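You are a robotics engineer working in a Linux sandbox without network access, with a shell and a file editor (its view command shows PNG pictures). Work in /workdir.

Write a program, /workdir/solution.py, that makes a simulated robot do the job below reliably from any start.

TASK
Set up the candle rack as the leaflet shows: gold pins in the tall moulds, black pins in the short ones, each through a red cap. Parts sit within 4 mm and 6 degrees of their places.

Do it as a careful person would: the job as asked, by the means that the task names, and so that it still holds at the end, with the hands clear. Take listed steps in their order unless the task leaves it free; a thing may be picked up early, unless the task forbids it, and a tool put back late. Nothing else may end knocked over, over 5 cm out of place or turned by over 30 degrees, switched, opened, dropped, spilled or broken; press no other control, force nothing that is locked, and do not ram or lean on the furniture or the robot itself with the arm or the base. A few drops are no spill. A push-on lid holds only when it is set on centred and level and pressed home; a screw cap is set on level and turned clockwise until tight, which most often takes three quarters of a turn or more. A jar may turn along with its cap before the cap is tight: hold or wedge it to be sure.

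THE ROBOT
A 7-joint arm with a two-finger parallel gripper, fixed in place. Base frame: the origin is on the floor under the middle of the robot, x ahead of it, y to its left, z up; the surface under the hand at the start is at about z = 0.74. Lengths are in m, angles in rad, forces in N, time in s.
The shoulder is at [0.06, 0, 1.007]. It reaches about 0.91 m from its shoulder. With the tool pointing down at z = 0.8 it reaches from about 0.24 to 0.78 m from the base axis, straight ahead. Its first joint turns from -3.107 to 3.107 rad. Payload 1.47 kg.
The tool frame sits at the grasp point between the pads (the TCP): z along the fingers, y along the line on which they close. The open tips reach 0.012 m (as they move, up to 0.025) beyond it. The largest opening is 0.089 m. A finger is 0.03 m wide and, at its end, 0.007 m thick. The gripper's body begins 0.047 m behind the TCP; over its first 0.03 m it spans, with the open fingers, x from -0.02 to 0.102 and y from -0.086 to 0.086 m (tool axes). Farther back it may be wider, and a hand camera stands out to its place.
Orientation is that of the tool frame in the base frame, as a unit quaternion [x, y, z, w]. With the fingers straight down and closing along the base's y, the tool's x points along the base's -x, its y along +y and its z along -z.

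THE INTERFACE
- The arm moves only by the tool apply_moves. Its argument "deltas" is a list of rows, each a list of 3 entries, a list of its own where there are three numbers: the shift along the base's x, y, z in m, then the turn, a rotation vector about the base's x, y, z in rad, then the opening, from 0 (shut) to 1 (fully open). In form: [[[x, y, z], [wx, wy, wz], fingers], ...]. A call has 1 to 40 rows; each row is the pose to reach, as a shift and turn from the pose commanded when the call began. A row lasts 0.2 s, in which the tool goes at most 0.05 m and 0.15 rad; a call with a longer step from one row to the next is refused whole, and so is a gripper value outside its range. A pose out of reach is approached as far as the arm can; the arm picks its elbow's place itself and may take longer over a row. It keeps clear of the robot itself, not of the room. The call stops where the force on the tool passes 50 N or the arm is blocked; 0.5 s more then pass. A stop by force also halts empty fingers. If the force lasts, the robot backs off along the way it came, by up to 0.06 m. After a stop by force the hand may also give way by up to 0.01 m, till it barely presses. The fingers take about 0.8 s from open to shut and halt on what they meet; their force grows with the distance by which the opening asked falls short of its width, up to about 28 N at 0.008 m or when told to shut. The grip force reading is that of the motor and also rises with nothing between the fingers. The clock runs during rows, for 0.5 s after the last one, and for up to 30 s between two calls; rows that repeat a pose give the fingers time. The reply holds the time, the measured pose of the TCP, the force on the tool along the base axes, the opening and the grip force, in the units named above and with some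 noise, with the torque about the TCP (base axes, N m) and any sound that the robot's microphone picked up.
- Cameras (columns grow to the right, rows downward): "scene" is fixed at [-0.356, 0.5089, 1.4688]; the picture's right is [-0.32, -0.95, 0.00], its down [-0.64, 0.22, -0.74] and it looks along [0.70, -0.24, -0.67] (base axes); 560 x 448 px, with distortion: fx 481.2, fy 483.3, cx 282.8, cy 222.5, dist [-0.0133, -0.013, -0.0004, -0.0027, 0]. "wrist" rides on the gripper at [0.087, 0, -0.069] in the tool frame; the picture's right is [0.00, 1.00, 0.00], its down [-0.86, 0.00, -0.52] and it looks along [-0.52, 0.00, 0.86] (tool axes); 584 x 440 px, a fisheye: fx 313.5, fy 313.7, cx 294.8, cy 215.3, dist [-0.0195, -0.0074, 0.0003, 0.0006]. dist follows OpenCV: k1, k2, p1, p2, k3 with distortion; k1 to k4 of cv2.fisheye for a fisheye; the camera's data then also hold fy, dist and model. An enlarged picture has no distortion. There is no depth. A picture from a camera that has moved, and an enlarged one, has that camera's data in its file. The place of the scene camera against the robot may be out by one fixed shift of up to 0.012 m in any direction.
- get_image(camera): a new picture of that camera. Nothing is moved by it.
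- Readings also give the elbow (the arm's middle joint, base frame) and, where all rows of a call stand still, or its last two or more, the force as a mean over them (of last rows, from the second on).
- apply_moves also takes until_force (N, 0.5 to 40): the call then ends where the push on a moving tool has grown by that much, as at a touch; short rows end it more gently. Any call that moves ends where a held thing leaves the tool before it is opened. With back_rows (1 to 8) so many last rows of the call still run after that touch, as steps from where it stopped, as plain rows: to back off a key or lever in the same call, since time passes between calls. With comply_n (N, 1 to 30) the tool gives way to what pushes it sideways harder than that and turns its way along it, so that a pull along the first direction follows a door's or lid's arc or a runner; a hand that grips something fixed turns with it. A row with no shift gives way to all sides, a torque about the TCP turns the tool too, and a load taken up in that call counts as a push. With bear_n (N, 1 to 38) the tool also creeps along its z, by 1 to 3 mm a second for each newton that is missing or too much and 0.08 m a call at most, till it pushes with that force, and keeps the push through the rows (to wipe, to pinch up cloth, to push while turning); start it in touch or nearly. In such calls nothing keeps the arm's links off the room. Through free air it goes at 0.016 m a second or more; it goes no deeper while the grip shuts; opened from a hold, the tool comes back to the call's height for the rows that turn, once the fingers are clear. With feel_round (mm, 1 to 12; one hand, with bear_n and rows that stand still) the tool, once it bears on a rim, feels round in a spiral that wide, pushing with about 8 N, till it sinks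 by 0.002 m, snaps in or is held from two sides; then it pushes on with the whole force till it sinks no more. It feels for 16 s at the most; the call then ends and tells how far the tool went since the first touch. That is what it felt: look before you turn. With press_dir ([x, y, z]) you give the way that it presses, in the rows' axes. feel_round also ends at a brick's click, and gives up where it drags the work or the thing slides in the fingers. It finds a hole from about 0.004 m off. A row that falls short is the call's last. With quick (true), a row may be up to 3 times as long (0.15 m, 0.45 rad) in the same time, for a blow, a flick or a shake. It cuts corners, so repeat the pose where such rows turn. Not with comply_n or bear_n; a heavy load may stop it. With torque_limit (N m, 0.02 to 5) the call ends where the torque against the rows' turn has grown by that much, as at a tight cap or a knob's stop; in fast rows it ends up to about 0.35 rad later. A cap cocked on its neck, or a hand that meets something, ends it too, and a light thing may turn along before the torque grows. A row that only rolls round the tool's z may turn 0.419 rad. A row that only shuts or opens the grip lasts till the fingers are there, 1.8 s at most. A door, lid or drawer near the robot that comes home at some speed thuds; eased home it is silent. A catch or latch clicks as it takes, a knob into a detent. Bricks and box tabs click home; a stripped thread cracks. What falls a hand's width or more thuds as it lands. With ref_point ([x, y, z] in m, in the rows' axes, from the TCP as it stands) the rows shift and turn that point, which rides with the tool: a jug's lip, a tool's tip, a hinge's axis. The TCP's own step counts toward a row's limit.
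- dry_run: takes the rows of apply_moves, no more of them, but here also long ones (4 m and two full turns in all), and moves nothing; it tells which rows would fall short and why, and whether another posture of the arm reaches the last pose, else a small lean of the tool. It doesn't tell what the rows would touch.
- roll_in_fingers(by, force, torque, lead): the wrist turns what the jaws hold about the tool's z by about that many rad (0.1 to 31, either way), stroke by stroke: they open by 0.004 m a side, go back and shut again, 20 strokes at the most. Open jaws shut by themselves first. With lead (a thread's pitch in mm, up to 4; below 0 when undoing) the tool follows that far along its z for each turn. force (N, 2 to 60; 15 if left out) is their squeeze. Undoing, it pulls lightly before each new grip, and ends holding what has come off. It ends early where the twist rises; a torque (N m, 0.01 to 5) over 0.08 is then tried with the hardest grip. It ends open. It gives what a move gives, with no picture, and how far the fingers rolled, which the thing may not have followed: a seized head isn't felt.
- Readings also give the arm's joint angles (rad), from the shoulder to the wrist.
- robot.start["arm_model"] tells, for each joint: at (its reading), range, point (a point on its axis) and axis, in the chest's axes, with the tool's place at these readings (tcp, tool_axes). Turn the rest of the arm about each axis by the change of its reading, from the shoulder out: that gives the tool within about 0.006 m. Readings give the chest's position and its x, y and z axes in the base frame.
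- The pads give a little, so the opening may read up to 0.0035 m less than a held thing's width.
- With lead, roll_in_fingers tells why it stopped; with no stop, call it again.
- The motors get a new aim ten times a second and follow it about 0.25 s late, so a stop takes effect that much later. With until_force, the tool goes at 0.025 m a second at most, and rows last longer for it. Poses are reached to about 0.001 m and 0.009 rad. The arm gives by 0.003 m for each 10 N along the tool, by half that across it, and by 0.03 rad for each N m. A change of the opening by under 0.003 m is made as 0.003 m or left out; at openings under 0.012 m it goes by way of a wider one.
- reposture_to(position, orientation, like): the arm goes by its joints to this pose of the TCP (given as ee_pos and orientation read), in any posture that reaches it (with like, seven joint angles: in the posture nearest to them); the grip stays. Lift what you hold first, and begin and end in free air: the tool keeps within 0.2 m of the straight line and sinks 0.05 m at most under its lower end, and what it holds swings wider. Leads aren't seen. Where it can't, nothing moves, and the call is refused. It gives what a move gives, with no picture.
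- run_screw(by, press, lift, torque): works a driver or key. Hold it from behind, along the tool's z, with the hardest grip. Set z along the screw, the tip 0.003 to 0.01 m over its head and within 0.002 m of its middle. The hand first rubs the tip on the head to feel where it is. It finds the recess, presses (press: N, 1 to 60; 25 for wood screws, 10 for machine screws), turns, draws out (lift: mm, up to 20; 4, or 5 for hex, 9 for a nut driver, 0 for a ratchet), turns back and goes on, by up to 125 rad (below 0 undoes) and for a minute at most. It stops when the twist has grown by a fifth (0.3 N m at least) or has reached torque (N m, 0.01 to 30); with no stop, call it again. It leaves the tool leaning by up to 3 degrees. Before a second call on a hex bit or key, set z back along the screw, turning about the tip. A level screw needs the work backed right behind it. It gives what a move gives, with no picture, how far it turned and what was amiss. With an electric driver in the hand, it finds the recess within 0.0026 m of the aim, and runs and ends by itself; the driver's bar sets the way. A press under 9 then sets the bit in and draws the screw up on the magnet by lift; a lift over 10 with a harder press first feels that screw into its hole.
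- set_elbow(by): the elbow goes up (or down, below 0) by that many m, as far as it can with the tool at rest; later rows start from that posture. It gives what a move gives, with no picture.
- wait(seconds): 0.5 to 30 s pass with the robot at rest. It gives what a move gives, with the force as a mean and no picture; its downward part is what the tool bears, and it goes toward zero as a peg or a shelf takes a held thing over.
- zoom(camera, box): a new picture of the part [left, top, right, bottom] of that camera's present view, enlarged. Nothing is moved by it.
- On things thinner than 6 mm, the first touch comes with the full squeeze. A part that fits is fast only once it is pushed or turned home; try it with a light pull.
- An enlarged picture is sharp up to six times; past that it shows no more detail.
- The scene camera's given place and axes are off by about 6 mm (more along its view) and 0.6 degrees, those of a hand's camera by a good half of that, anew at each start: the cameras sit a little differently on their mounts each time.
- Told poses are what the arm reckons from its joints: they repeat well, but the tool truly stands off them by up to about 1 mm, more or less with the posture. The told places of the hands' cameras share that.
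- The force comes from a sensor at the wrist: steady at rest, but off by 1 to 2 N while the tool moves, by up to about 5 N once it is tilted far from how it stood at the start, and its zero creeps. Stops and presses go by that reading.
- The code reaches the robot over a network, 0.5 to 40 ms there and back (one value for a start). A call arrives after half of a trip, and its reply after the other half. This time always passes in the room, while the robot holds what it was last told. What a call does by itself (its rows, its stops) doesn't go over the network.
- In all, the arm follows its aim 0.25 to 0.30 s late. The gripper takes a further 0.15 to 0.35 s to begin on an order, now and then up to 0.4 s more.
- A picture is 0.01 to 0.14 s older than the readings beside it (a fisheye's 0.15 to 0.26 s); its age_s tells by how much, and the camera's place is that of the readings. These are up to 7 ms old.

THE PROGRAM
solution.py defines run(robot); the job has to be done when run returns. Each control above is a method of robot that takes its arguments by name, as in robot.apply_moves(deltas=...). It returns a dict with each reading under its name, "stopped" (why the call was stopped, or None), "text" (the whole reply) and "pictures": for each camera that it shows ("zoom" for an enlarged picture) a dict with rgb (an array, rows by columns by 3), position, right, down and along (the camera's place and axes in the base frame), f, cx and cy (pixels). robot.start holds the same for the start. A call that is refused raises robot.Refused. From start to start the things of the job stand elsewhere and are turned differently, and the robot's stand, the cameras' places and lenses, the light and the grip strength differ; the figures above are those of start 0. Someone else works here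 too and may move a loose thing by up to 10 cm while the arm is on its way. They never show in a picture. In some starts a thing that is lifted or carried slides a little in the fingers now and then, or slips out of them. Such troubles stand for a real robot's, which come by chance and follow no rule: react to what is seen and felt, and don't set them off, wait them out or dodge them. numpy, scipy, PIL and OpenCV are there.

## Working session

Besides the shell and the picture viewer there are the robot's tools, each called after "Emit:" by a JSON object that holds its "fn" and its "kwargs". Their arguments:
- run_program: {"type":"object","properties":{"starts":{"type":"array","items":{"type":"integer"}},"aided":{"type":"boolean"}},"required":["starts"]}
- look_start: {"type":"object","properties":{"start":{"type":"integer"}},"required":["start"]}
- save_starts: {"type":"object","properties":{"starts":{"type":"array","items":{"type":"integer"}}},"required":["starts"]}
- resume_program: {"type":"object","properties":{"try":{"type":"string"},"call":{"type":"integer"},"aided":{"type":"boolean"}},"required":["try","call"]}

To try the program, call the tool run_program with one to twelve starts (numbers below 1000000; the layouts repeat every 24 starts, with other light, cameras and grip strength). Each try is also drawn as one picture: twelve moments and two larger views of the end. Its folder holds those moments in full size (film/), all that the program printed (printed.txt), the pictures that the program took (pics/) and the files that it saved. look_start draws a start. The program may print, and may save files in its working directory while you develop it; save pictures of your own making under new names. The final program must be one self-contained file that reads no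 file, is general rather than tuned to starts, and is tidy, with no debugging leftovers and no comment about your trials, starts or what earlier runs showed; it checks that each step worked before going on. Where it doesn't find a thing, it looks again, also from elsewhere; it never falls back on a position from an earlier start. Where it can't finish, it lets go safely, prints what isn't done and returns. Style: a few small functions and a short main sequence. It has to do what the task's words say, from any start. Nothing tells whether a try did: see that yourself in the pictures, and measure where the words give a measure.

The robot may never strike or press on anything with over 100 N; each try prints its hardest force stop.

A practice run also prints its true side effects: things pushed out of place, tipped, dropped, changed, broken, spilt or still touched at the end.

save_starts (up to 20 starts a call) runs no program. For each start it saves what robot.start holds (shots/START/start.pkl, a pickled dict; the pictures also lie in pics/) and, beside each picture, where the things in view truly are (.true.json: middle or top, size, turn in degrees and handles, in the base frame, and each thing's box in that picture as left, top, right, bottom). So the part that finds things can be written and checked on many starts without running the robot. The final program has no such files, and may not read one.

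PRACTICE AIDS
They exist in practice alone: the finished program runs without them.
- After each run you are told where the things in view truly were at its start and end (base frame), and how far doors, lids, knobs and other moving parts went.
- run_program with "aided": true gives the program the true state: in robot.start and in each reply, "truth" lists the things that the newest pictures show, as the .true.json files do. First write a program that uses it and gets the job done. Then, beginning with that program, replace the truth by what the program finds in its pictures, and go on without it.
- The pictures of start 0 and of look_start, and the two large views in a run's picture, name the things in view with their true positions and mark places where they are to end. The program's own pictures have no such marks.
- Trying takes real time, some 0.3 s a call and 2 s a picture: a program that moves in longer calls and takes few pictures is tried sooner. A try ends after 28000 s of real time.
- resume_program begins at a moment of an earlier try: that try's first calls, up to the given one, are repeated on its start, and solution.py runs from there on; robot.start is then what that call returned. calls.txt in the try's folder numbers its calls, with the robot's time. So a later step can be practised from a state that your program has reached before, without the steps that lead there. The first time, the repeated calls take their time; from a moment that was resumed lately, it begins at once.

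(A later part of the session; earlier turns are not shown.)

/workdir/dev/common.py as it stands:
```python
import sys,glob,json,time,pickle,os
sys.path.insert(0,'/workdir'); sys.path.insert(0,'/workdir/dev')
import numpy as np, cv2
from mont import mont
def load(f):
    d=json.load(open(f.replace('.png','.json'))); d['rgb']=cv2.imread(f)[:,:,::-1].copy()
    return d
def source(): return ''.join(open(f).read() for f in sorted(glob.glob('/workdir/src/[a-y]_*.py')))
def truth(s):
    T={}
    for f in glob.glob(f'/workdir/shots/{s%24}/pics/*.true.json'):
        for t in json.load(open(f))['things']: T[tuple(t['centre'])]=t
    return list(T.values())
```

```bash
cd /workdir; cat src/c_arm.py src/d_bench.py
```

```text
# ---------------------------------------------------------------- the arm

SHOULDER = np.array([0.06, 0.0, 1.007])
FULL_OPENING = 0.0888
FINGERS_DOWN = np.diag([1.0, -1.0, -1.0, 1.0])
MOST_TWIST, MOST_LEAN = 140 * DEG, 64 * DEG


def bearing(position):
    return np.arctan2(*(position - SHOULDER)[1::-1])


def radius_of(position):
    return np.hypot(*(position - SHOULDER)[:2])


def around(angle, radius, z):
    return np.array([SHOULDER[0] + radius * np.cos(angle), SHOULDER[1] + radius * np.sin(angle), z])


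def hand_pose(position, twist=0.0, lean=0.0):
    """With no twist the camera is on the side away from the robot; with a lean the fingers point to that side."""
    return pose(position, (bearing(position) + twist) * UP) @ pose(turn=(0, -lean, 0)) @ FINGERS_DOWN


def twist_of(T):
    return wrap(yaw_of(T) - bearing(T[:3, 3]))


def wrist_of(T):
    """The wrist joint lies 0.247 m behind the TCP and 0.076 m off its axis, toward the shoulder."""
    behind = apply(T, (0, 0, -0.247))
    return behind + 0.076 * unit(np.cross(T[:3, 2], np.cross(SHOULDER - behind, T[:3, 2])))


def reachable(T):
    return np.linalg.norm(wrist_of(T) - SHOULDER) < 0.637


def comfortable(T):
    lean = lean_of(T @ FINGERS_DOWN)
    return (reachable(T) and abs(twist_of(T)) < MOST_TWIST and lean < MOST_LEAN
            and radius_of(apply(T, (0, 0, -0.247))) > 0.2 + 0.15 * np.sin(lean))


def forearm(T):
    """Points on the forearm's axis, with the elbow up."""
    wrist = wrist_of(T)
    elbow = (wrist + SHOULDER) / 2 + np.sqrt(max(0, 0.32 ** 2 - np.sum((wrist - SHOULDER) ** 2) / 4)) * UP
    return np.linspace(wrist, elbow, 8)


def drawn_in(T):
    """The pose, moved toward the robot till it is in reach."""
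    while not reachable(T):
        T = shifted(T, 2 * MM * unit((SHOULDER - T[:3, 3]) * [1, 1, 0]))
    return T


def sweep(A, B, step=0.03):
    """Poses from A to B, round the shoulder, that start and end gently."""
    def polar(T):
        rest = pose(turn=-yaw_of(T) * UP) @ T @ FINGERS_DOWN
        return np.array([bearing(T[:3, 3]), radius_of(T[:3, 3]), T[2, 3], twist_of(T), *cv2.Rodrigues(rest[:3, :3])[0][:, 0]])

    a, b = polar(A), polar(B)
    d = b - a
    length = np.linalg.norm([d[0] * max(a[1], b[1]), d[1], d[2]])
    turn = max(abs(d[0] + d[3]), abs(d[3])) + np.linalg.norm(d[4:])
    count = int(np.ceil(np.pi / 2 * max(length / step, turn / 0.13)))
    way = [a + d * (1 - np.cos(np.pi * k / count)) / 2 for k in range(1, count + 1)]
    return [drawn_in(pose(around(*c[:3]), (c[0] + c[3]) * UP) @ pose(turn=c[4:]) @ FINGERS_DOWN) for c in way]


def clearance(poses, skin, things):
    """The least distance of the things from the forearm and from a skin (tool frame) at these poses of the tool."""
    points, axis = np.concatenate([apply(T, skin) for T in poses]), np.concatenate([forearm(T) for T in poses])
    return min((min(t.distance(points, 0.03).min(), t.distance(axis, 0.085).min() - 0.055) for t in things), default=0.03)


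class Arm:
    """The robot, and what it holds: `held` lies at `grip` in the tool frame."""

    def __init__(self, robot):
        self.robot, self.mount = robot, np.eye(4)
        self.held, self.grip, self.opening = None, None, FULL_OPENING
        self.note(robot.start)
        self.camera = inverse(self.T) @ View(robot.start['pictures']['wrist'], self.mount).told
        self.lens = robot.start['pictures']['wrist']

    def note(self, reply):
        self.T, self.width, self.joints = pose(reply['ee_pos']), reply['width'], reply['joint angles']
        self.T[:3, :3] = Rotation.from_quat(reply['orientation']).as_matrix()
        if self.held:
            self.held.T = self.T @ self.grip

    def call(self, control, **arguments):
        """Runs a move, unless it is refused. Returns whether the asked force stopped it; any other stop is trouble."""
        try:
            reply = getattr(self.robot, control)(**arguments)
        except self.robot.Refused:
            return False
        self.note(reply)
        stop = reply['stopped'] or ''
        if 'left the tool' in stop:
            kind, self.held = self.held.kind if self.held else 'part', None
            raise Trouble(f'the {kind} slipped out of the fingers')
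        if stop and 'as was asked' not in stop:
            raise Trouble(stop)
        return bool(stop)

    def is_at(self, T):
        return np.abs((self.T - T) * [1, 1, 1, 3]).max() < 0.03

    def follow(self, poses, **options):
        """Moves through the poses, as far as the arm can. Returns whether the asked force stopped the move."""
        for first in range(0, len(poses), 38):
            rows = [[(T[:3, 3] - self.T[:3, 3]).tolist(), cv2.Rodrigues(T[:3, :3] @ self.T[:3, :3].T)[0][:, 0].tolist(),
                     self.opening / FULL_OPENING] for T in poses[first:first + 38]]
            if self.call('apply_moves', deltas=rows + rows[-1:] * 2, **options):
                return True
            if not self.is_at(poses[first + len(rows) - 1]):
                break
        return False

    def unfold(self):
        """Goes to a place high over the table in the plain posture, elbow up."""
        self.rise(max(0.01, 1.05 - self.T[2, 3]))
        T = hand_pose(around(bearing(self.T[:3, 3]), 0.4, 1.1))
        for _ in range(2):
            self.call('reposture_to', position=T[:3, 3].tolist(), like=[bearing(T[:3, 3]), -0.4, 0, 2.0, 0, 1.4, 0],
                      orientation=Rotation.from_matrix(T[:3, :3]).as_quat().tolist())
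            if self.is_at(T):
                return
            self.follow(sweep(self.T, T))

    def open(self, opening):
        self.opening, self.held = min(opening, FULL_OPENING), None
        self.follow([self.T])

    def shut(self):
        self.opening = 0.0
        self.follow([self.T] * 3)

    def skin(self):
        points = hand_shape(max(self.width, 0)).skin()
        return np.vstack([points, apply(self.grip, self.held.shape.skin())]) if self.held else points

    def route(self, goal, things, floor):
        """Poses up till the hand and its load are above `floor` and clear of the things, across, and down to the goal."""
        skin = self.skin()
        lowest = min((skin @ T[2, :3]).min() for T in (self.T, goal))
        for height in max(self.T[2, 3], goal[2, 3], floor - lowest) + np.arange(0, 0.2, 0.025):
            up, over = (shifted(T, (height - T[2, 3]) * UP) for T in (self.T, goal))
            across = sweep(up, over)
            if clearance(across + [drawn_in(over)], skin, things) > 0.015:
                return sweep(self.T, up, 0.02) + across + sweep(over, goal, 0.025)
        raise Trouble('there is no free way for the hand')

    def travel(self, goal, things, floor):
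        """Follows the route to the goal, and keeps the arm from winding itself up on the way."""
        for attempt in range(2):
            if attempt or abs(self.joints[2]) > 1.5 or abs(self.joints[4]) > 1.6 and lean_of(self.T @ FINGERS_DOWN) < 0.5:
                self.unfold()
            self.follow(self.route(goal, things, floor))
            if self.is_at(drawn_in(goal)):
                if abs(self.joints[2]) > 0.4:
                    self.call('set_elbow', by=0.2)
                return
        raise Trouble('the arm fell short of its aim')

    def bring(self, goal, point=(0, 0, 0), tolerance=0.4 * MM):
        """Goes to a goal nearby, level at the greater height, and corrects till that point of the tool is there."""
        rise = (goal[2, 3] - self.T[2, 3]) * UP
        corner = shifted(self.T, rise) if rise[2] > 0 else shifted(goal, -rise)
        self.follow(sweep(self.T, corner, 0.015) + sweep(corner, goal, 0.015))
        for _ in range(5):
            error = apply(goal, point) - apply(self.T, point)
            if np.linalg.norm(error * [1, 1, 0.2]) < tolerance:
                break
            if not self.is_at(goal):
                raise Trouble('the arm fell short of its aim')
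            self.follow([shifted(self.T, 0.8 * error)])

    def lower(self, depth, force):
        """Goes down by that depth, slowly at both ends. Returns whether a touch stopped it."""
        slow = np.arange(1, 10) * MM
        depths = np.linspace(0, depth, int(depth / MM) + 2)[1:] if depth < 0.03 else \
            [*slow, *np.linspace(0.01, depth - 0.01, 19), *(depth - slow[-2::-1]), depth]
        return self.follow([shifted(self.T, -d * UP) for d in depths], until_force=force)

    def rise(self, height):
        self.follow(sweep(self.T, shifted(self.T, height * UP), 0.015))

    def look(self, *things):
        """A view from the wrist: the whole picture, or an enlarged one of these things."""
        hand = [Thing('hand', self.T, hand_shape(max(self.width, 0)))]
        if not things:
            return View(self.robot.get_image(camera='wrist')['pictures']['wrist'], self.mount, hand)
        wide = View(self.lens, self.mount)
        wide.told = self.T @ self.camera
        pixels = np.concatenate([wide.project(apply(thing.T, thing.shape.points)) for thing in things])
        size = np.array(wide.image.shape[1::-1])
        half = np.clip(np.ptp(pixels, axis=0).max() / 2 + 22, 48, 200)
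        middle = np.clip((pixels.min(0) + pixels.max(0)) / 2, half, size - half)
        frame = [int(v) for v in (*(middle - half), *(middle + half))]
        return View(self.robot.zoom(camera='wrist', box=frame)['pictures']['zoom'], self.mount, hand)


# ---------------------------------------------------------------- what stands where

class Bench:
    """What is known of the table: `fixed` things, the `built` rack with all that is in it, and `loose` parts."""

    def __init__(self, arm):
        self.arm, self.table, self.mat = arm, 0.74, None
        self.fixed, self.built, self.loose = [], [], []
        self.sector = self.mat_sector(View(arm.robot.start['pictures']['scene'], np.eye(4)))
        self.centre = around(np.mean(self.sector), 0.45, 0)

    def others(self, *but):
        return [t for t in self.fixed + self.built + self.loose if t not in but]

    def missing(self):
        """The kinds of which not all parts are accounted for."""
        return [kind for kind, count in COUNTS.items() if sum(t.kind == kind for t in self.others()) < count]

    def travel(self, goal):
        self.arm.travel(goal, self.others(), self.table + 0.15)

    def mat_sector(self, view):
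        """The bearings between which the scene camera shows the mat."""
        angles = np.arange(-130, 131, 5) * DEG
        points = np.array([[around(a, r, self.table) for r in np.arange(0.3, 0.75, 0.02)] for a in angles])
        on_mat = angles[((tealness(view.sample(view.project(points))) > 0.04) & view.frames(points)).mean(1) > 0.2]
        return (on_mat.min(), on_mat.max()) if len(on_mat) > 8 else (-90 * DEG, 90 * DEG)

    def overview(self, attempt=0):
        """Views from a far and a near row along the mat; later attempts look from other places."""
        angles = np.linspace(self.sector[0] + 0.2, self.sector[1] - 0.2, 4 + attempt)
        if bearing(self.arm.T[:3, 3]) > angles.mean():
            angles = angles[::-1]
        views = []
        self.arm.shut()
        for radius, lean, row in [(0.54 - 0.04 * attempt, 25, angles), (0.34 + 0.03 * attempt, 20, angles[::-1])]:
            for angle in row:
                self.travel(hand_pose(around(angle, radius, self.table + 0.34), 0, lean * DEG))
                views.append(self.arm.look())
        return views

    def circle(self, thing, stations=((120, 0), (0, 0), (-120, 0))):
        """Enlarged views of a thing, with the hand at each of these twists and leans (degrees)."""
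        views, skin = [], self.arm.skin()
        for twist, lean in stations:
            T = drawn_in(hand_pose(thing.middle, twist * DEG, lean * DEG) @ pose(-apply(self.arm.camera, (0, 0, 0.31))))
            while clearance([T], skin, self.others()) < 0.02:
                T = drawn_in(shifted(T, 0.02 * UP))
            self.travel(T)
            views.append(self.arm.look(thing))
        return views

    def find(self, kind, views, yaws=np.arange(0, 180, 3) * DEG, raised=0.0):
        return spot(kind, views, self.table + raised, self.centre, 0.65, 4 * MM, yaws)[0][1]

    def calibrate(self):
        """Fits the wrist camera's mount and the table's height on the plate, seen from all sides."""
        for attempt in range(3):
            views = self.overview(attempt)
            plate = self.find('plate', views)
            both = self.circle(plate, [(0, 25), (60, 0), (120, 0), (0, 0), (-60, 0), (-120, 0)]) + views
            self.arm.mount[:] = np.eye(4)
            fit(plate, both, (10, 10, 10, 0, 0, 3), reaches=(15, 12, 10, 8, 6, 4, 3, 1.5, 0.7, 0.4),
                mount_spread=(5, 5, 8, 1, 1, 1))
            if fit(plate, both, (1, 1, 1, 0, 0, 1), reaches=(0.7, 0.4), mount_spread=(1,) * 6).mean() > 0.6:
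                self.table = plate.T[2, 3] - LOOKS['plate'][2] * MM
                self.fixed = [Thing('trestle', plate.T)]
                self.mat = mat_outline(views, level_grid(self.centre, self.table, 0.7, 4 * MM))
                return views
        raise Trouble('the plate was not found')

    def find_rack(self, views):
        """Finds the rack, with its y pointing away from the robot, and the leaflet behind it."""
        for attempt in range(1, 4):
            rack = self.find('rack', views)
            if fit(rack, views, (5, 5, 0, 0, 0, 2), reaches=(6, 3, 2, 1)).mean() > 0.4:
                away = bearing(rack.T[:3, 3]) - np.pi / 2
                self.built = [Thing('rack', facing(rack.T, away))]
                self.fixed.append(self.find('leaflet', views, away + np.arange(-70, 70, 1.5) * DEG))
                return
            views = self.overview(attempt)
        raise Trouble('the rack was not found')

    def shift_rack(self, change):
        for thing in self.built:
            thing.T = change @ thing.T

    def follow_rack(self, views):
        """Finds the rack again, by its plate once that is on."""
        old = self.built[:2][-1]
        found = self.find(old.kind, views, raised=40 * MM * (old.kind == 'plate'))
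        guesses = [Thing(old.kind, old.T), Thing(old.kind, facing(found.T, yaw_of(old.T)))]
        share, new = likeliest(guesses, views, (5, 5, 0, 0, 0, 2), self.built[2:], reaches=(6, 3, 2, 1))
        if share > 0.35:
            self.shift_rack(new.T @ inverse(old.T))

    def find_plate(self, views):
        """Finds the plate on its trestle, on the table, on the rack or aslant."""
        guesses = [self.find('plate', views, raised=z * MM) for z in (0, -14, 15, 30, 45)]
        share, plate = likeliest(guesses, views, (5, 5, 8, 6, 6, 3), self.built, reaches=(10, 8, 6, 4, 3, 2, 1, 1))
        if share > 0.45:
            self.loose.append(plate)

    def identify(self, place, views):
        """Finds which of the missing parts rests near that place, and how: flat on the table, or else leaning."""
        headings, others = np.arange(0, 360, 10) * DEG, self.others()
        flat = [(0, UPRIGHT), (0, UPSIDE_DOWN), *itertools.product(headings, [LYING])]
        leaning = list(itertools.product(headings, np.arange(10, 130, 10) / 90))
        guesses = []
        for rests, least in (flat, 0.55), (leaning, 0.42):
            for kind in set(self.missing()) - {'plate'}:
                guesses += seek(kind, views, [resting(kind, place, *rest) for rest in rests], np.eye(3)[:2], 0.045, others)
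            if guesses:
                share, part = likeliest(guesses, views, (3, 3, 3, 3, 3, 0), others, reaches=(6, 4, 3, 1.5, 1, 0.7))
                if share > least and part.is_apart_from(others):
                    self.loose.append(part)
                    return
                guesses = [part]

    def find_fallen(self, views):
        """Looks closely at whatever else lies on the mat, and at the top of the rack, while a part is missing."""
        grid, visited = level_grid(self.centre, self.table + 8 * MM, 0.7, 4 * MM), []
        while self.missing() and len(visited) < 10:
            places = [p for p in strays(views, grid, self.mat, self.others())
                      if radius_of(p) < 0.9 and all(np.linalg.norm(p - q) > 0.015 for q in visited)]
            if not places:
                break
            visited.append(places[0])
            self.arm.open(FULL_OPENING)
            place = places[0] - 8 * MM * UP
            self.identify(place, self.circle(Thing('patch', pose(place))))
        if self.missing() and len(self.built) > 1:
            plate = self.built[1]
            self.arm.open(FULL_OPENING)
            close = self.circle(plate)
            for x, y in HOLES:
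                self.identify(apply(plate.T, np.array([x, y, 9]) * MM), close)

    def survey(self, views=None):
        """Finds the rack and all loose parts anew, looking from other places while a part is missing."""
        for attempt in range(3):
            views = views or self.overview(attempt)
            self.loose = []
            self.follow_rack(views)
            if 'plate' in self.missing():
                self.find_plate(views)
            for part in spot_parts(views, self.table, self.others()):
                if part.kind in self.missing():
                    self.loose.append(part)
            self.find_fallen(views)
            if not self.missing():
                return
            views = None

    def notice(self, view):
        """Takes note of parts that stand where none was known."""
        for part in spot_parts([view], self.table, self.others(), least=0.75):
            if all(apart(part.T, t.T) > 0.02 for t in self.loose):
                self.loose.append(part)

    def free_spots(self, part):
        """Places for the part on the mat, well in reach; the roomiest and nearest first."""
        spots = np.array([around(a, r, self.table) for a in np.arange(*self.sector, 2 * DEG) for r in np.arange(0.38, 0.67, 0.02)])
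        room = np.min([t.distance(spots + 3 * MM * UP, 0.12) for t in self.others(part)], axis=0)
        worth = np.minimum(room, depth_in(self.mat, spots) - 0.04) - 0.05 * np.linalg.norm(spots - part.middle, axis=1)
        for _ in range(12):
            best = spots[worth.argmax()]
            worth[np.linalg.norm(spots - best, axis=1) < 0.05] = -1
            yield best
```

```bash
cd /workdir; cat src/e_job.py; cat src/z_debug.py; cat dev/stress.py; cat mk.sh
```

```text
# ---------------------------------------------------------------- choosing a hold

# For each kind, in mm: its width between the fingers, the room left beside it when they are open, how far the
# fingertips reach below its top, how far above its seat it may first meet something, and how far above that it is eyed.
HANDLING = {
    'plate': (37, 10, 20, 17, 72),
    'tall mould': (44, 7, 32, 39, 15),
    'short mould': (44, 7, 28, 39, 15),
    'gold pin': (4, 13, 19, 106, 12),
    'black pin': (4, 13, 19, 68, 12),
    'cap': (52, 7, 10.5, 32, 45),
}
HANDLING = {kind: np.array(sizes) * MM for kind, sizes in HANDLING.items()}
# Where along its length a lying part may be held.
ALONG = {'mould': (0.6, 0.8, 0.4, 0.2), 'pin': (0.42, 0.55, 0.25, 0.75), 'cap': (0.5, 1.2)}
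# Leans of the hand (degrees) at which a part is taken: to be seated, to be turned up, and only to be moved.
SEAT_LEANS, TURN_LEANS, MOVE_LEANS = (0, 8, 15), (48, 55, 60, 40, -30), (0, 15, -15, 24, 32, -30, 40, 48, 58)


def finger_points(kind, posture):
    """Poses of a resting part, each with a point that the lowest corner of the fingers may go to."""
    height, bite = SHAPES[kind].high[2], HANDLING[kind][2]
    if posture != LYING:
        for depth in (bite, 7.5 * MM) if kind == 'plate' else (bite,):
            yield resting(kind, np.zeros(3), 0, posture), (height - depth) * UP
        return
    for level, share, heading in itertools.product((0.25, 0.65), ALONG[kind.split()[-1]], (np.pi, 0)):
        T = resting(kind, np.zeros(3), heading, LYING)
        yield T, np.maximum(apply(T, share * height * UP) * [1, 1, level], [-1, -1, 2.5 * MM])


def grips(kind, posture, leans):
    """Ways to hold a part that rests like that, each as the part's pose in the tool frame."""
    width = HANDLING[kind][0]
    for lean, (T, corner) in itertools.product(np.array(leans) * DEG, finger_points(kind, posture)):
        sine = np.sin(lean)
        edge = corner + 0.015 * abs(sine) * (1 - abs(sine)) * UP
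        grip = inverse(pose(edge, (0, -lean, 0)) @ FINGERS_DOWN @ pose((0.015 * sine, 0, -fingertip(width)))) @ T
        if kind == 'plate' or hand_shape(width + 6 * MM).distance(apply(grip, SHAPES[kind].points)).min() > 2 * MM:
            yield grip


def spins(kind, T):
    """The poses, turned about its own axis, that are all the same to a part."""
    angles = (0, 180) if kind == 'plate' else (0, 20, 160, 180, 200, 340) if is_aslant(T) else range(0, 360, 15)
    return [T @ pose(turn=angle * DEG * UP) for angle in angles]


def best_pose(bench, part, poses, grip, gap, lift=0.03):
    """Of these poses of the part, the one that leaves the open hand most room. None if there is no room at any."""
    width = HANDLING[part.kind][0]
    skin = np.vstack([hand_shape(width + 2 * gap).skin(), hand_shape(width).skin()])
    best, most = None, -1
    for place in sorted(poses, key=lambda place: abs(twist_of(place @ inverse(grip)))):
        T = place @ inverse(grip)
        penalty = 3 * MM * abs(twist_of(T))
        if (most < 0.015 - penalty and comfortable(T) and reachable(shifted(T, lift * UP))
                and (apply(T, skin)[:, 2] + 0.1 * skin[:, 2]).min() > bench.table + 3 * MM):
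            room = clearance([T], skin, [t for t in bench.others(part) if t.kind == 'rack' or apart(t.T, place) > 0.01])
            if room > 2 * MM and min(room, 0.015) - penalty > most:
                best, most = place, min(room, 0.015) - penalty
    return best


def free_pose(bench, part, grip, posture):
    """A pose in which the part can be put down with that grip, and taken up again better. None if there is none."""
    kind, gap = part.kind, HANDLING[part.kind][1]
    if kind == 'plate':
        return best_pose(bench, part, spins(kind, bench.fixed[0].T), grip, gap)
    for place in bench.free_spots(part):
        headings = bearing(place) + np.arange(120, 241, 30) * DEG if posture == LYING else [0]
        poses = [resting(kind, place, heading, posture) for heading in headings]
        T = best_pose(bench, part, [T for rest in poses for T in spins(kind, rest)], grip, gap)
        if T is not None and Thing(kind, T).room(bench.others(part)) > 0.015:
            again = next(grips(kind, posture, TURN_LEANS if posture else SEAT_LEANS))
            if best_pose(bench, part, spins(kind, T), again, gap) is not None:
                return T
    return None


def plan(bench, part, seat=None):
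    """Chooses how to take the part: to its seat if it can go there, else turned toward upright, else to a better place.

    Returns the grip, the room beside the open fingers, the part's pose for that grip, and its goal (None for the seat).
    Returns None if the hand has no room at the part.
    """
    kind, posture = part.kind, posture_of(part.T)
    _, room, _, entry, above = HANDLING[kind]
    aims = [(posture - 1, TURN_LEANS)] if posture else [(None, SEAT_LEANS)] if seat is not None else []
    for aim, leans in aims + [(posture, MOVE_LEANS)]:
        for gap, grip in itertools.product((room, room / 2.5), grips(kind, posture, leans[:1] if kind == 'plate' else leans)):
            T = best_pose(bench, part, spins(kind, part.T), grip, gap, 0.05)
            if T is None:
                continue
            if aim is None:
                if best_pose(bench, part, spins(kind, seat), grip, room, entry + above) is not None:
                    return grip, gap, T, None
            elif (goal := free_pose(bench, part, grip, aim)) is not None:
                return grip, gap, T, goal
    return None


def plan_roll(bench, part):
    """A pose with the shut fingertips on top of the part, and the stroke that rolls it toward more room."""
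    others, skin = bench.others(part), apply(part.T, part.shape.skin(3 * MM))
    top = skin[skin[:, 2] > part.top - 2 * MM].mean(0)

    def promise(way):
        rooms = [Thing(part.kind, shifted(part.T, d * way)).room(others) for d in (0.015, 0.03, 0.045, 0.06)]
        return np.mean(rooms) - 0.1 * abs(radius_of(top + 0.04 * way) - 0.5)

    way = max((unit(T[:3, 1] * [1, 1, 0]) for T in spins(part.kind, part.T)), key=promise)
    for lean, side in itertools.product((0, 20, 35, -20, -35), (way, -way)):
        T = pose(top, np.arctan2(side[1], side[0]) * UP) @ pose(turn=(0, -lean * DEG, 0)) @ FINGERS_DOWN
        normal = -T[:3, 2]
        T = shifted(T, part.shape.high[0] * (normal - UP) + fingertip(0) * normal)
        stroke = 0.016 * np.cross(np.cross(UP, way), normal + UP)
        if comfortable(T) and clearance([T, shifted(T, stroke)], hand_shape(0).skin(), others) > MM:
            return T, stroke
    raise Trouble(f'the hand has no room at the {part.kind}')


# ---------------------------------------------------------------- picking and placing

SEARCH = np.array([(0, 0), (1, 0), (-1, 0), (0, 1), (0, 0), (0, -1), (2, 0), (-2, 0)]) * MM


def sunk(part, T):
    """How far the fingers reach below the part's top with the tool at T."""
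    tip = fingertip(HANDLING[part.kind][0])
    return part.top - apply(T, [(0.015, 0, tip), (-0.015, 0, tip)])[:, 2].min()


def eye_part(bench, part, may_flip=False):
    """Measures a loose part from just above. Returns whether it is the way up that it was taken to be."""
    views, others, posture = [bench.arm.look(part)], bench.others(part), posture_of(part.T)
    turns, flips = [0], [0]
    if part.kind == 'plate':
        spread = (3, 3, 0.5, 0.3, 0.3, 1)
    elif is_aslant(part.T):
        spread, turns = (0.5, 3, 3, 3, 1, 0), range(-12, 13, 4)
    else:
        spread, flips = (3, 3, 0.5, 0, 0, 0), [0, np.pi] if may_flip and 'pin' not in part.kind else [0]
    half = pose(part.shape.high[2] / 2 * UP)
    poses = [pose(part.middle, turn * DEG * UP) @ pose(-part.middle) @ part.T for turn in turns]
    guesses = [part, *seek(part.kind, views, poses, np.eye(3)[:2], 0.012, others)[:3]]
    guesses = [Thing(part.kind, t.T @ half @ pose(turn=(0, flip, 0)) @ inverse(half)) for t in guesses for flip in flips]
    share, found = likeliest(guesses, views, spread, others)
    if share < 0.42:
        raise Trouble(f'the {part.kind} is not where it was')
    part.T = found.T
    return posture_of(part.T) == posture


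def hover(bench, part, seat, height):
    """Brings the open hand over the part, with the TCP at least that high. Returns the grip and the goal planned."""
    hold = plan(bench, part, seat)
    if hold is None:
        raise Trouble(f'the hand has no room at the {part.kind}')
    grip, gap, part.T, goal = hold
    T = part.T @ inverse(grip)
    bench.arm.opening = HANDLING[part.kind][0] + 2 * gap
    bench.travel(shifted(T, max(sunk(part, T) + 0.02, bench.table + height - T[2, 3]) * UP))
    return grip, goal


def pick(bench, part, seat=None):
    """Looks at the part and takes it. Returns where to put it down first, or None if it can go to its seat."""
    arm, width = bench.arm, HANDLING[part.kind][0]
    hover(bench, part, seat, 0.185)
    bench.notice(arm.look())
    for may_flip in (True, True, False):
        grip, goal = hover(bench, part, seat, 0)
        if eye_part(bench, part, may_flip):
            break
    T = part.T @ inverse(grip)
    arm.bring(shifted(T, (sunk(part, T) + 4 * MM) * UP), tolerance=0.8 * MM)
    if arm.lower(arm.T[2, 3] - T[2, 3], 4):
        if arm.T[2, 3] - T[2, 3] > 4 * MM:
            raise Trouble(f'a finger met something at the {part.kind}')
        arm.rise(2.5 * MM)
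    arm.shut()
    if not max(width - 4.5 * MM, MM) < arm.width < width + 3 * MM:
        raise Trouble(f'the fingers did not get the {part.kind}')
    arm.held, arm.grip = part, inverse(arm.T) @ part.T
    arm.grip[1, 3] = 0
    bench.loose.remove(part)
    return goal


def measure_grip(arm, view):
    """Finds how the part really lies in the fingers: it may have slid or swung."""
    part, axes = arm.held, arm.T[:3, [0, 2]].T
    spread = np.array([2, 1, 2, 0.5, 1.5, part.kind == 'plate'])
    share, found = likeliest(seek(part.kind, [view], [part.T], axes, 0.015), [view], spread)
    unslid = fit(part, [view], spread * [1, 1, 0, 1, 1, 1]).mean()
    if max(share, unslid) < 0.45:
        pads, views = arm.T @ pose((0, 0, 0.01)), [view, arm.look()]
        swung = [pads @ pose(turn=(0, a * DEG, 0)) @ inverse(pads) @ part.T for a in range(-24, 25, 3)]
        share, found = likeliest(seek(part.kind, views, swung, axes, 0.02), views, spread)
    if max(share, unslid) < 0.38:
        raise Trouble(f'the {part.kind} is not seen in the fingers')
    if share > unslid + 0.05 or np.linalg.norm(found.middle - part.middle) > 3 * MM and share > unslid - 0.05:
        part.T = found.T
    arm.grip = inverse(arm.T) @ part.T


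def let_go(arm, T):
    """Leaves the held part at that pose and draws the hand clear of it."""
    part = arm.held
    arm.open(arm.width + 1.6 * HANDLING[part.kind][1])
    part.T = T
    arm.rise(sunk(part, arm.T) + 0.035)


def set_down(bench, goal):
    arm, part = bench.arm, bench.arm.held
    bench.travel(shifted(goal, 0.02 * UP) @ inverse(arm.grip))
    arm.lower(0.033, 3)
    let_go(arm, goal)
    bench.loose.append(part)


def make_room(bench, part):
    """Moves away a loose part that hems this one in, or else rolls this one a little way with the fingertips."""
    arm = bench.arm
    for neighbour in sorted(bench.loose, key=lambda t: part.room([t])):
        if neighbour is not part and part.room([neighbour]) < 0.03 and plan(bench, neighbour):
            return set_down(bench, pick(bench, neighbour))
    arm.shut()
    bench.travel(shifted(plan_roll(bench, part)[0], 0.04 * UP))
    eye_part(bench, part)
    T, stroke = plan_roll(bench, part)
    bench.travel(shifted(T, 0.01 * UP))
    if arm.lower(0.017, 2):
        pressed = shifted(arm.T, -1.5 * MM * UP)
        arm.follow([pressed, *sweep(pressed, shifted(pressed, stroke), 4 * MM)])
        part.T = shifted(part.T, stroke * [0.4, 0.4, 0])
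    arm.rise(0.045)
    eye_part(bench, part)


def eye_seat(bench, base):
    """From above the seat, measures the held part and the thing that is to take it."""
    arm, part = bench.arm, bench.arm.held
    views = [arm.look()]
    if part.kind != 'plate':
        views.append(arm.look(part) if base.kind == 'plate' else arm.look(part, base))
    measure_grip(arm, views[-1])
    seen, whole = Thing(base.kind, base.T), base.kind in ('rack', 'plate')
    if fit(seen, views, (2, 2, 0.5, 0, 0, 0.7 * whole), bench.others(base) + [part]).mean() < 0.35:
        raise Trouble(f'the {base.kind} is not where it was')
    if whole:
        bench.shift_rack(seen.T @ inverse(base.T))
    base.T = seen.T


def insert(bench, base, seat_on):
    """Lowers the held part into its seat, which lies at `seat_on` in the frame of `base`, and lets go."""
    arm, part = bench.arm, bench.arm.held
    _, gap, _, entry, above = HANDLING[part.kind]
    seat = best_pose(bench, part, spins(part.kind, base.T @ seat_on), arm.grip, gap, entry + above)
    if seat is None:
        raise Trouble(f'the hand has no room to seat the {part.kind}')
    seat_on, lookout = inverse(base.T) @ seat, pose((0.045 * (part.kind == 'plate'), 0, entry + above))
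    bench.travel(seat @ lookout @ inverse(arm.grip))
    for attempt, aside in enumerate(SEARCH):
        if attempt % 4 == 0:
            if attempt:
                arm.bring(base.T @ seat_on @ lookout @ inverse(arm.grip), tolerance=3 * MM)
            eye_seat(bench, base)
        seat = base.T @ seat_on @ pose((*aside, 0))
        arm.bring(shifted(seat, (entry + 2.5 * MM) * UP) @ inverse(arm.grip), arm.grip[:3, 3])
        arm.lower(part.T[2, 3] - seat[2, 3] + 4 * MM, 5 if part.kind == 'plate' else 3)
        if part.T[2, 3] - seat[2, 3] < 3.5 * MM:
            return let_go(arm, base.T @ seat_on)
        arm.rise(max(0, seat[2, 3] + entry + 2.5 * MM - part.T[2, 3]))
    raise Trouble(f'the {part.kind} does not go in')


def is_seated(bench, part, views, least):
    seen = Thing(part.kind, part.T)
    share = fit(seen, views, (1.5, 1.5, 1.5, 0, 0, 0.5 * (part.kind == 'plate')), bench.others()).mean()
    return share > least and np.linalg.norm(seen.middle - part.middle) < 3.5 * MM


def clear_hand(bench):
    """Puts down what the hand holds, or else frees the fingers, and draws back."""
    arm, part = bench.arm, bench.arm.held
    for posture in range(3) if part else ():
        if (goal := free_pose(bench, part, arm.grip, posture)) is not None:
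            return set_down(bench, goal)
    if part:
        arm.lower(arm.T[2, 3] - bench.table, 3)
    arm.open(arm.width + 0.012)
    arm.rise(0.05)


def advance(bench, kind, base, seat_on):
    """Does the next thing that brings a part of that kind nearer to its seat. Returns the part once it sits there."""
    parts, seat = [t for t in bench.loose if t.kind == kind], base.T @ seat_on
    if not parts:
        raise Trouble(f'no {kind} is to be seen')
    parts.sort(key=lambda t: posture_of(t.T) + radius_of(t.middle))
    part = next((t for t in parts if plan(bench, t, seat)), None)
    if part is None:
        return make_room(bench, parts[0])
    goal = pick(bench, part, seat)
    if goal is not None:
        return set_down(bench, goal)
    insert(bench, base, seat_on)
    if not is_seated(bench, part, [bench.arm.look(part)], 0.35):
        raise Trouble(f'the {kind} is not in its seat')
    return part


def recover(bench, kind, base, seat_on):
    """Frees the hand and looks at everything anew. Returns the part if it has gone into its seat after all."""
    clear_hand(bench)
    part = Thing(kind, base.T @ seat_on)
    if apart(bench.arm.T, part.T) < 0.07 and is_seated(bench, part, bench.circle(part), 0.5):
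        return part
    return bench.survey()


def install(bench, kind, base, seat_on):
    """Puts one part of that kind into its seat, which lies at `seat_on` in the frame of `base`."""
    step, mishaps = advance, 0
    for _ in range(40):
        try:
            part, step = step(bench, kind, base, seat_on), advance
        except Trouble as trouble:
            print(trouble)
            part, step, mishaps = None, recover, mishaps + 1
        if part:
            bench.built.append(part)
            return part
        if mishaps > 8:
            break
    raise Trouble(f'a {kind} could not be put in')


def assemble(bench):
    rack = bench.built[0]
    plate = install(bench, 'plate', rack, pose(54 * MM * UP))
    holes = inverse(plate.T) @ facing(plate.T, yaw_of(rack.T))
    moulds = [install(bench, 'tall mould' if y > 0 else 'short mould', plate, holes @ pose(np.array([x, y, -30]) * MM))
              for x, y in HOLES]
    for mould in moulds:
        install(bench, 'gold pin' if mould.kind == 'tall mould' else 'black pin', mould, pose(4 * MM * UP))
    for mould in moulds:
        install(bench, 'cap', mould, pose((mould.shape.high[2] - 9 * MM) * UP))


def run(robot):
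    bench = Bench(Arm(robot))
    try:
        bench.arm.unfold()
        views = bench.calibrate()
        bench.find_rack(views)
        bench.survey(views)
        assemble(bench)
        bench.arm.rise(0.1)
    except Trouble as trouble:
        left = {kind: count - sum(t.kind == kind for t in bench.built) for kind, count in COUNTS.items()}
        print(f'Stopped: {trouble}. Not in place:', ', '.join(f'{n} x {kind}' for kind, n in left.items() if n) or 'nothing')
        with contextlib.suppress(Trouble):
            clear_hand(bench)


# ================================================================ DEVELOPMENT ONLY
import pickle as _pickle, sys as _sys, time as _time, traceback as _tb
_LOG, _CALLS, _DRAW, _STATES, _SAID = [], [], [], {}, []
_print = print
def _r(a, n=1): return np.round(np.asarray(a, float), n).tolist()
def log(*a): _LOG.append(f'[{len(_CALLS)}] ' + ' '.join(str(x) for x in a))
def print(*a): log('PRINT', *a); _SAID.append(f'[{len(_CALLS)}] ' + ' '.join(str(x).replace('; looking again', '')[:60] for x in a))
class _Rec:
    def __init__(s, robot): s._r = robot; s.start = robot.start; s.Refused = robot.Refused; s._j = robot.start['joint angles']
    def __getattr__(s, name):
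        def call(**kw):
            rep = getattr(s._r, name)(**kw)
            lean = dict(rep)
            if 'pictures' in rep: lean['pictures'] = {c: {k: v for k, v in p.items() if k != 'rgb'} for c, p in rep['pictures'].items()}
            _CALLS.append((name, kw, lean))
            if rep.get('stopped') and 'as was asked' not in rep['stopped']: log('STOP', rep['stopped'], rep.get('ee_pos'))
            if name in ('set_elbow', 'reposture_to'): log(' ' + name, _r(s._j, 2), '->', _r(rep['joint angles'], 2))
            s._j = rep.get('joint angles', s._j)
            return rep
        return call
def _d(T0, T): D = inverse(T0) @ T; return 'd %s %s' % (_r(D[:3, 3] / MM), _r(cv2.Rodrigues(D[:3, :3])[0].ravel() / DEG))
def _at(t): return 'at %s' % _r(t.middle / MM) + (' axis %s' % _r(t.T[:3, 2], 2) if t.T[2, 2] < .99 else '')
_fit, _ALL = fit, []
def fit(thing, views, spread, others=(), **kw):
    T0 = thing.T.copy(); m = _fit(thing, views, spread, others, **kw)
    who = _sys._getframe(1).f_code.co_name
    if who == '<genexpr>': _ALL.append((thing, m, T0))
    elif who != 'spot_parts':
        log(' fit', who, thing.kind, 'q%.2f' % m.mean(), _d(T0, thing.T), _at(thing))
        if _DRAW: _DRAW[0](len(_CALLS), who, thing, views, others, m.mean())
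    return m
_likeliest = likeliest
def likeliest(things, views, spread, others=(), **kw):
    _ALL.clear(); q, f = _likeliest(things, views, spread, others, **kw); who = _sys._getframe(1).f_code.co_name
    mine = [a for a in _ALL if a[0] is f][0]; merit = lambda a: (a[1] - .4).sum()
    rivals = [a for a in _ALL if a[0].kind != f.kind or a[0].T[:3, 2] @ f.T[:3, 2] < .9]
    rival = max(rivals, key=merit) if rivals else None
    log(' fit', 'L_' + who, f.kind, 'q%.2f' % q, 'm%d' % merit(mine), _d(mine[2], f.T), _at(f), ('rival %s m%d' % (rival[0].kind, merit(rival))) if rival else '')
    if _DRAW: _DRAW[0](len(_CALLS), 'L_' + who, f, views, others, q)
    return q, f
_cal = Bench.calibrate
def _cl(self):
    r = _cal(self)
    if not _DRAW: np.save('mount.npy', self.arm.mount)
    return r
Bench.calibrate = _cl
_sv = Bench.survey
def _survey(self, views=None):
    log('SURVEY'); _sv(self, views); log(' surveyed; missing', self.missing(), [(t.kind, posture_of(t.T)) for t in self.loose if posture_of(t.T)])
Bench.survey = _survey
_strays = strays
def strays(*a): r = _strays(*a); log(' strays', [_r(p[:2] / MM, 0) for p in r]); return r
_lower = Arm.lower
def _lw(self, depth, force):
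    T0 = self.T.copy(); hit = _lower(self, depth, force); c = _CALLS[-1][2]
    pt = self.grip[:3, 3] if self.held else np.zeros(3)
    log(' lower', _r(depth / MM), 'hit' if hit else 'free', 'moved', _r((apply(self.T, pt) - apply(T0, pt)) / MM), 'F', c['force'], 'w', c['width'])
    return hit
Arm.lower = _lw
_bring = Arm.bring
def _br(self, goal, point=(0, 0, 0), **kw):
    n = len(_CALLS); _bring(self, goal, point, **kw)
    log(' bring', len(_CALLS) - n, 'calls err', _r((apply(goal, point) - apply(self.T, point)) / MM, 2), _r(cv2.Rodrigues(goal[:3, :3] @ self.T[:3, :3].T)[0].ravel() / DEG))
Arm.bring = _br
_pick = pick
def _hand(T): return 'twist %d lean %d' % (twist_of(T) / DEG, np.arcsin(np.clip(-T[2, 0], -1, 1)) / -DEG)
def pick(bench, part, seat=None):
    log('PICK', part.kind, _at(part), 'r', _r(radius_of(part.middle), 3))
    _STATES[len(_CALLS)] = dict(table=bench.table, sector=bench.sector, mat=bench.mat, part=bench.loose.index(part), seat=seat, **{k: [(t.kind, t.T) for t in getattr(bench, k)] for k in ('fixed', 'built', 'loose')})
    r = _pick(bench, part, seat); arm = bench.arm
    log(' held', _hand(arm.T), 'w', arm.width, '' if r is None else 'to %s posture %d %s' % (_r(r[:2, 3] / MM, 0), posture_of(r), _hand(r @ inverse(arm.grip)))); return r
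_make_room = make_room
def make_room(bench, part):
    log('ROOM', part.kind, _at(part), 'r', _r(radius_of(part.middle), 3))
    _STATES[len(_CALLS)] = dict(table=bench.table, sector=bench.sector, mat=bench.mat, part=bench.loose.index(part), seat=None, **{k: [(t.kind, t.T) for t in getattr(bench, k)] for k in ('fixed', 'built', 'loose')})
    return _make_room(bench, part)
_spot_parts = spot_parts
def spot_parts(views, table, known, **kw):
    r = _spot_parts(views, table, known, **kw)
    log(' spot', len(views), ' '.join('%s(%d,%d)' % (p.kind[0] + p.kind[-1], *(p.T[:2, 3] / MM)) for p in r)); return r
_run = run
def run(robot):
    t = _time.time()
    try: _run(_Rec(robot))
    except Exception: log(_tb.format_exc()); _print(_tb.format_exc()[-700:])
    _print(len(_SAID), 'said; last', _SAID[-1:], 'calls', len(_CALLS), 'real', round(_time.time() - t))
    if not _DRAW:
        open('log.txt', 'w').write('\n'.join(_LOG) + '\n')
        st = dict(robot.start); st['pictures'] = {c: {k: v for k, v in p.items() if k != 'rgb'} for c, p in st['pictures'].items()}
        _pickle.dump((st, _CALLS), open('calls.pkl', 'wb')); _pickle.dump(_STATES, open('states.pkl', 'wb'))

# practice only: drop some parts on purpose, to exercise the recovery
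_P = {'plate': .2, 'tall mould': .35, 'short mould': .35, 'gold pin': .45, 'black pin': .45, 'cap': .12}
_RNG, _DROPS = [], []
_insert = insert
def insert(bench, base, seat_on):
    arm, part = bench.arm, bench.arm.held
    if not _RNG: _RNG.append(np.random.default_rng(int(abs(arm.robot.start['ee_pos'][0] * 1e4) + abs(arm.robot.start['pictures']['scene']['f'] * 100)) + SEED))
    rng = _RNG[0]
    if rng.random() < _P[part.kind] and len(_DROPS) < 7 and _DROPS[-1:] != [len(bench.built)]:
        _DROPS.append(len(bench.built))
        tilt = rng.uniform(-1, 1) * {'plate': 4, 'cap': 60, 'gold pin': 25, 'black pin': 25}.get(part.kind, 14) * DEG
        h = rng.uniform(0.07, 0.14) + 0.06 * (part.kind == 'cap')
        up = drawn_in(shifted(arm.T, h * UP)); arm.follow(sweep(arm.T, up, 0.02))
        arm.follow(sweep(arm.T, drawn_in(arm.T @ pose(turn=(0, tilt, 0)))))
        log('DROP', part.kind, _at(part), 'tilt', round(tilt / DEG)); arm.open(arm.width + 0.03)
        if SEATCHECK:
            arm.rise(0.05); p = Thing(part.kind, base.T @ seat_on); log('ABSENT', is_seated(bench, p, bench.circle(p), 0.5)); arm.travel(hand_pose(around(bearing(arm.T[:3, 3]), 0.3, 1.1)), bench.others(), 1.0)
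        raise Trouble(f'dropped {part.kind}')
    _insert(bench, base, seat_on)
    if SEATCHECK and rng.random() < 0.15: raise Trouble('pretend doubt')
#!/bin/sh
cd /workdir; if [ "$1" = final ]; then cat src/[a-y]_*.py > solution.py; else cat src/[a-z]_*.py > solution.py; fi; python3 -c "import ast;ast.parse(open('/workdir/solution.py').read())"; wc -l solution.py
```

```bash
cd /workdir; cat dev/t16.py; cat dev/rec.py; cat dev/ed.py; ls dev runs; cat lg.sh
```

```text
from rec import *
import re
CASES=[]
for name in sorted(glob.glob('/workdir/runs/01[567]_*')):
    name=os.path.basename(name); R=None
    for l in open('/workdir/runs/'+name+'/log.txt'):
        m=re.match(r'\[(\d+)\]  fit L_identify (\w+ mould) q(\S+) .* at (\[.*?\]) axis (\[.*?\])',l)
        if m and float(m[3])>.5:
            p,ax=np.array(eval(m[4]))*MM,np.array(eval(m[5]))
            if abs(ax[2])<.2 and p[2]<.78 and not any(c[0]==name and np.linalg.norm(c[3].middle-p)<.01 for c in CASES):
                R=R or Run(name); n=int(m[1]); kind=m[2]
                vs=[R.view(k) for k in R.pic if k<=n][-3:] if 0 else [R.view(k) for k in [k for k in R.pic if k<=n][-3:]]
                t=Thing(kind,pose(p,np.arctan2(ax[1],ax[0])*UP)@pose(turn=(0,np.pi/2,0))@pose(-SHAPES[kind].high[2]/2*UP))
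                CASES.append((name,n,vs,t))
pickle.dump([(a,b,[(v.picture,v.mount,v.hand[0].T) for v in vs],t.kind,t.T) for a,b,vs,t in CASES],open('lying.pkl','wb'))
ims=[]
for name,n,vs,t in CASES:
    row=[]
    for z,s in ((t.shape.high[2],1),(0,-1)):
        c=apply(t.T,z*UP); v=max(vs,key=lambda v:s*unit(v.eye-c)@t.T[:3,2]); px=v.project(c).astype(int)
        im=cv2.getRectSubPix(v.picture['rgb'][:,:,::-1].copy(),(110,110),tuple(map(float,px))); im=cv2.resize(im,(150,150)); cv2.putText(im,'%s %.2f'%('top' if s>0 else 'base',s*unit(v.eye-c)@t.T[:3,2]),(2,12),0,.45,(0,255,255),1); row.append(im)
    im=np.hstack(row); cv2.putText(im,f'{len(ims)} {name[:3]}/{name[9:]} {n}',(2,145),0,.45,(0,255,255),1); ims.append(im)
mont(ims,'/workdir/m.png',5,1); print(len(ims))
from common import *
exec(source())
class Run:
    def __init__(s,name,mount=None):
        s.dir='/workdir/runs/'+name
        s.st,s.calls=pickle.load(open(s.dir+'/calls.pkl','rb'))
        files=[f for f in sorted(glob.glob(s.dir+'/pics/*.png'),key=lambda f:int(os.path.basename(f).split('_')[0])) if '/000_' not in f]
        k=0; s.pic={}
        for i,(n,kw,r) in enumerate(s.calls):
            if r.get('pictures'): s.pic[i+1]=files[k]; k+=1
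        if mount is None:
            if os.path.exists(s.dir+'/mount.npy'): mount=np.load(s.dir+'/mount.npy')
            else:
                c=pickle.load(open('/workdir/dev/cal.pkl','rb'))[int(name.split('start')[1])]; mount=c[0] if isinstance(c,tuple) else c
        s.mount=mount
    def arm(s,n):
        while 'ee_pos' not in s.calls[n-1][2] or s.calls[n-1][0] in ('get_image','zoom'): n-=1
        r=s.calls[n-1][2]; T=pose(r['ee_pos']); T[:3,:3]=Rotation.from_quat(r['orientation']).as_matrix(); return T,r['width']
    def view(s,n):
        p=dict(list(s.calls[n-1][2]['pictures'].values())[0]); p['rgb']=cv2.imread(s.pic[n])[:,:,::-1].copy(); p['file']=s.pic[n]
        T,w=s.arm(n); return View(p,s.mount,[Thing('hand',T,hand_shape(max(w,0)))])
    def views(s,a,b): return [s.view(n) for n in s.pic if a<=n<=b]
def overlay(things,v,others=(),label='',crop=None):
    im=v.picture['rgb'][:,:,::-1].copy(); z=1
    if crop:
        c=v.project(apply(things[0].T,things[0].shape.high[2]/2*UP)); z=3; o=np.clip(c-crop,0,np.array(im.shape[1::-1])-2*crop).astype(int)
        im=cv2.resize(im[o[1]:o[1]+2*crop,o[0]:o[0]+2*crop],None,fx=z,fy=z,interpolation=cv2.INTER_CUBIC)
    else: o=np.zeros(2)
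    for thing in things:
        P,Tn=visible_edges(thing,v,others)
        if len(P)>2:
            W=apply(thing.T,P); uv=v.project(W); px,n,ok=v.edges_near(W,Tn@thing.T[:3,:3].T,0.5*MM); r=abs(((uv-px)*n).sum(1))
            for p,g in zip((uv-o+.5)*z-.5,ok&(r<1)): cv2.circle(im,(int(p[0]*16),int(p[1]*16)),18,(0,255,0) if g else (255,0,255),-1,cv2.LINE_AA,4)
    cv2.putText(im,label,(4,16),0,0.55,(0,255,255),1,cv2.LINE_AA); return im
def r1(a,n=1): return np.round(np.asarray(a,float),n).tolist()
def sub(f,a,b):
    f='/workdir/src/'+f; s=open(f).read(); assert s.count(a)==1,(f,s.count(a),a); open(f,'w').write(s.replace(a,b))
def between(f,a,b,new):
    f='/workdir/src/'+f; s=open(f).read(); i=s.index(a); j=s.index(b,i) if b else len(s); open(f,'w').write(s[:i]+new+s[j:])
dev:
az.py
cal.pkl
call.py
common.py
ed.py
g1.py
g2.py
geo.py
he0.json
j3.py
js.py
lying.pkl
probe_reach.py
rec.py
replay.py
states.pkl
stats.py
stress.py
t1.py
t10.py
t11.py
t12.py
t13.py
t14.py
t15.py
t16.py
t2.py
t3.py
t4.py
t5.py
t6.py
t7.py
t8.py
t9.py
top.py

runs:
002_start1
003_start0
004_start0
005_start0
006_start0
007_start0
007_start4
008_start0
008_start1
008_start10
008_start11
008_start2
008_start3
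008_start4
008_start5
008_start6
008_start7
008_start8
008_start9
009_start3
010_start3
011_start3
012_start0
012_start2
012_start3
012_start6
013_start1
013_start10
013_start11
013_start4
013_start5
013_start7
013_start8
013_start9
014_start7
015_start1
015_start10
015_start4
015_start7
016_start0
016_start1
016_start2
016_start4
016_start6
016_start7
017_start1
017_start2
017_start31
017_start4
017_start6
017_start9
#!/bin/sh
# lg.sh run first last
awk -v a=${2:-0} -v b=${3:-99999} -F'[][]' '/^\[/{n=$2} n>=a&&n<=b' /workdir/runs/$1/log.txt | grep -v ' spot ' | sed 's/, /,/g; s/  */ /g' | cut -c1-${4:-130}
```

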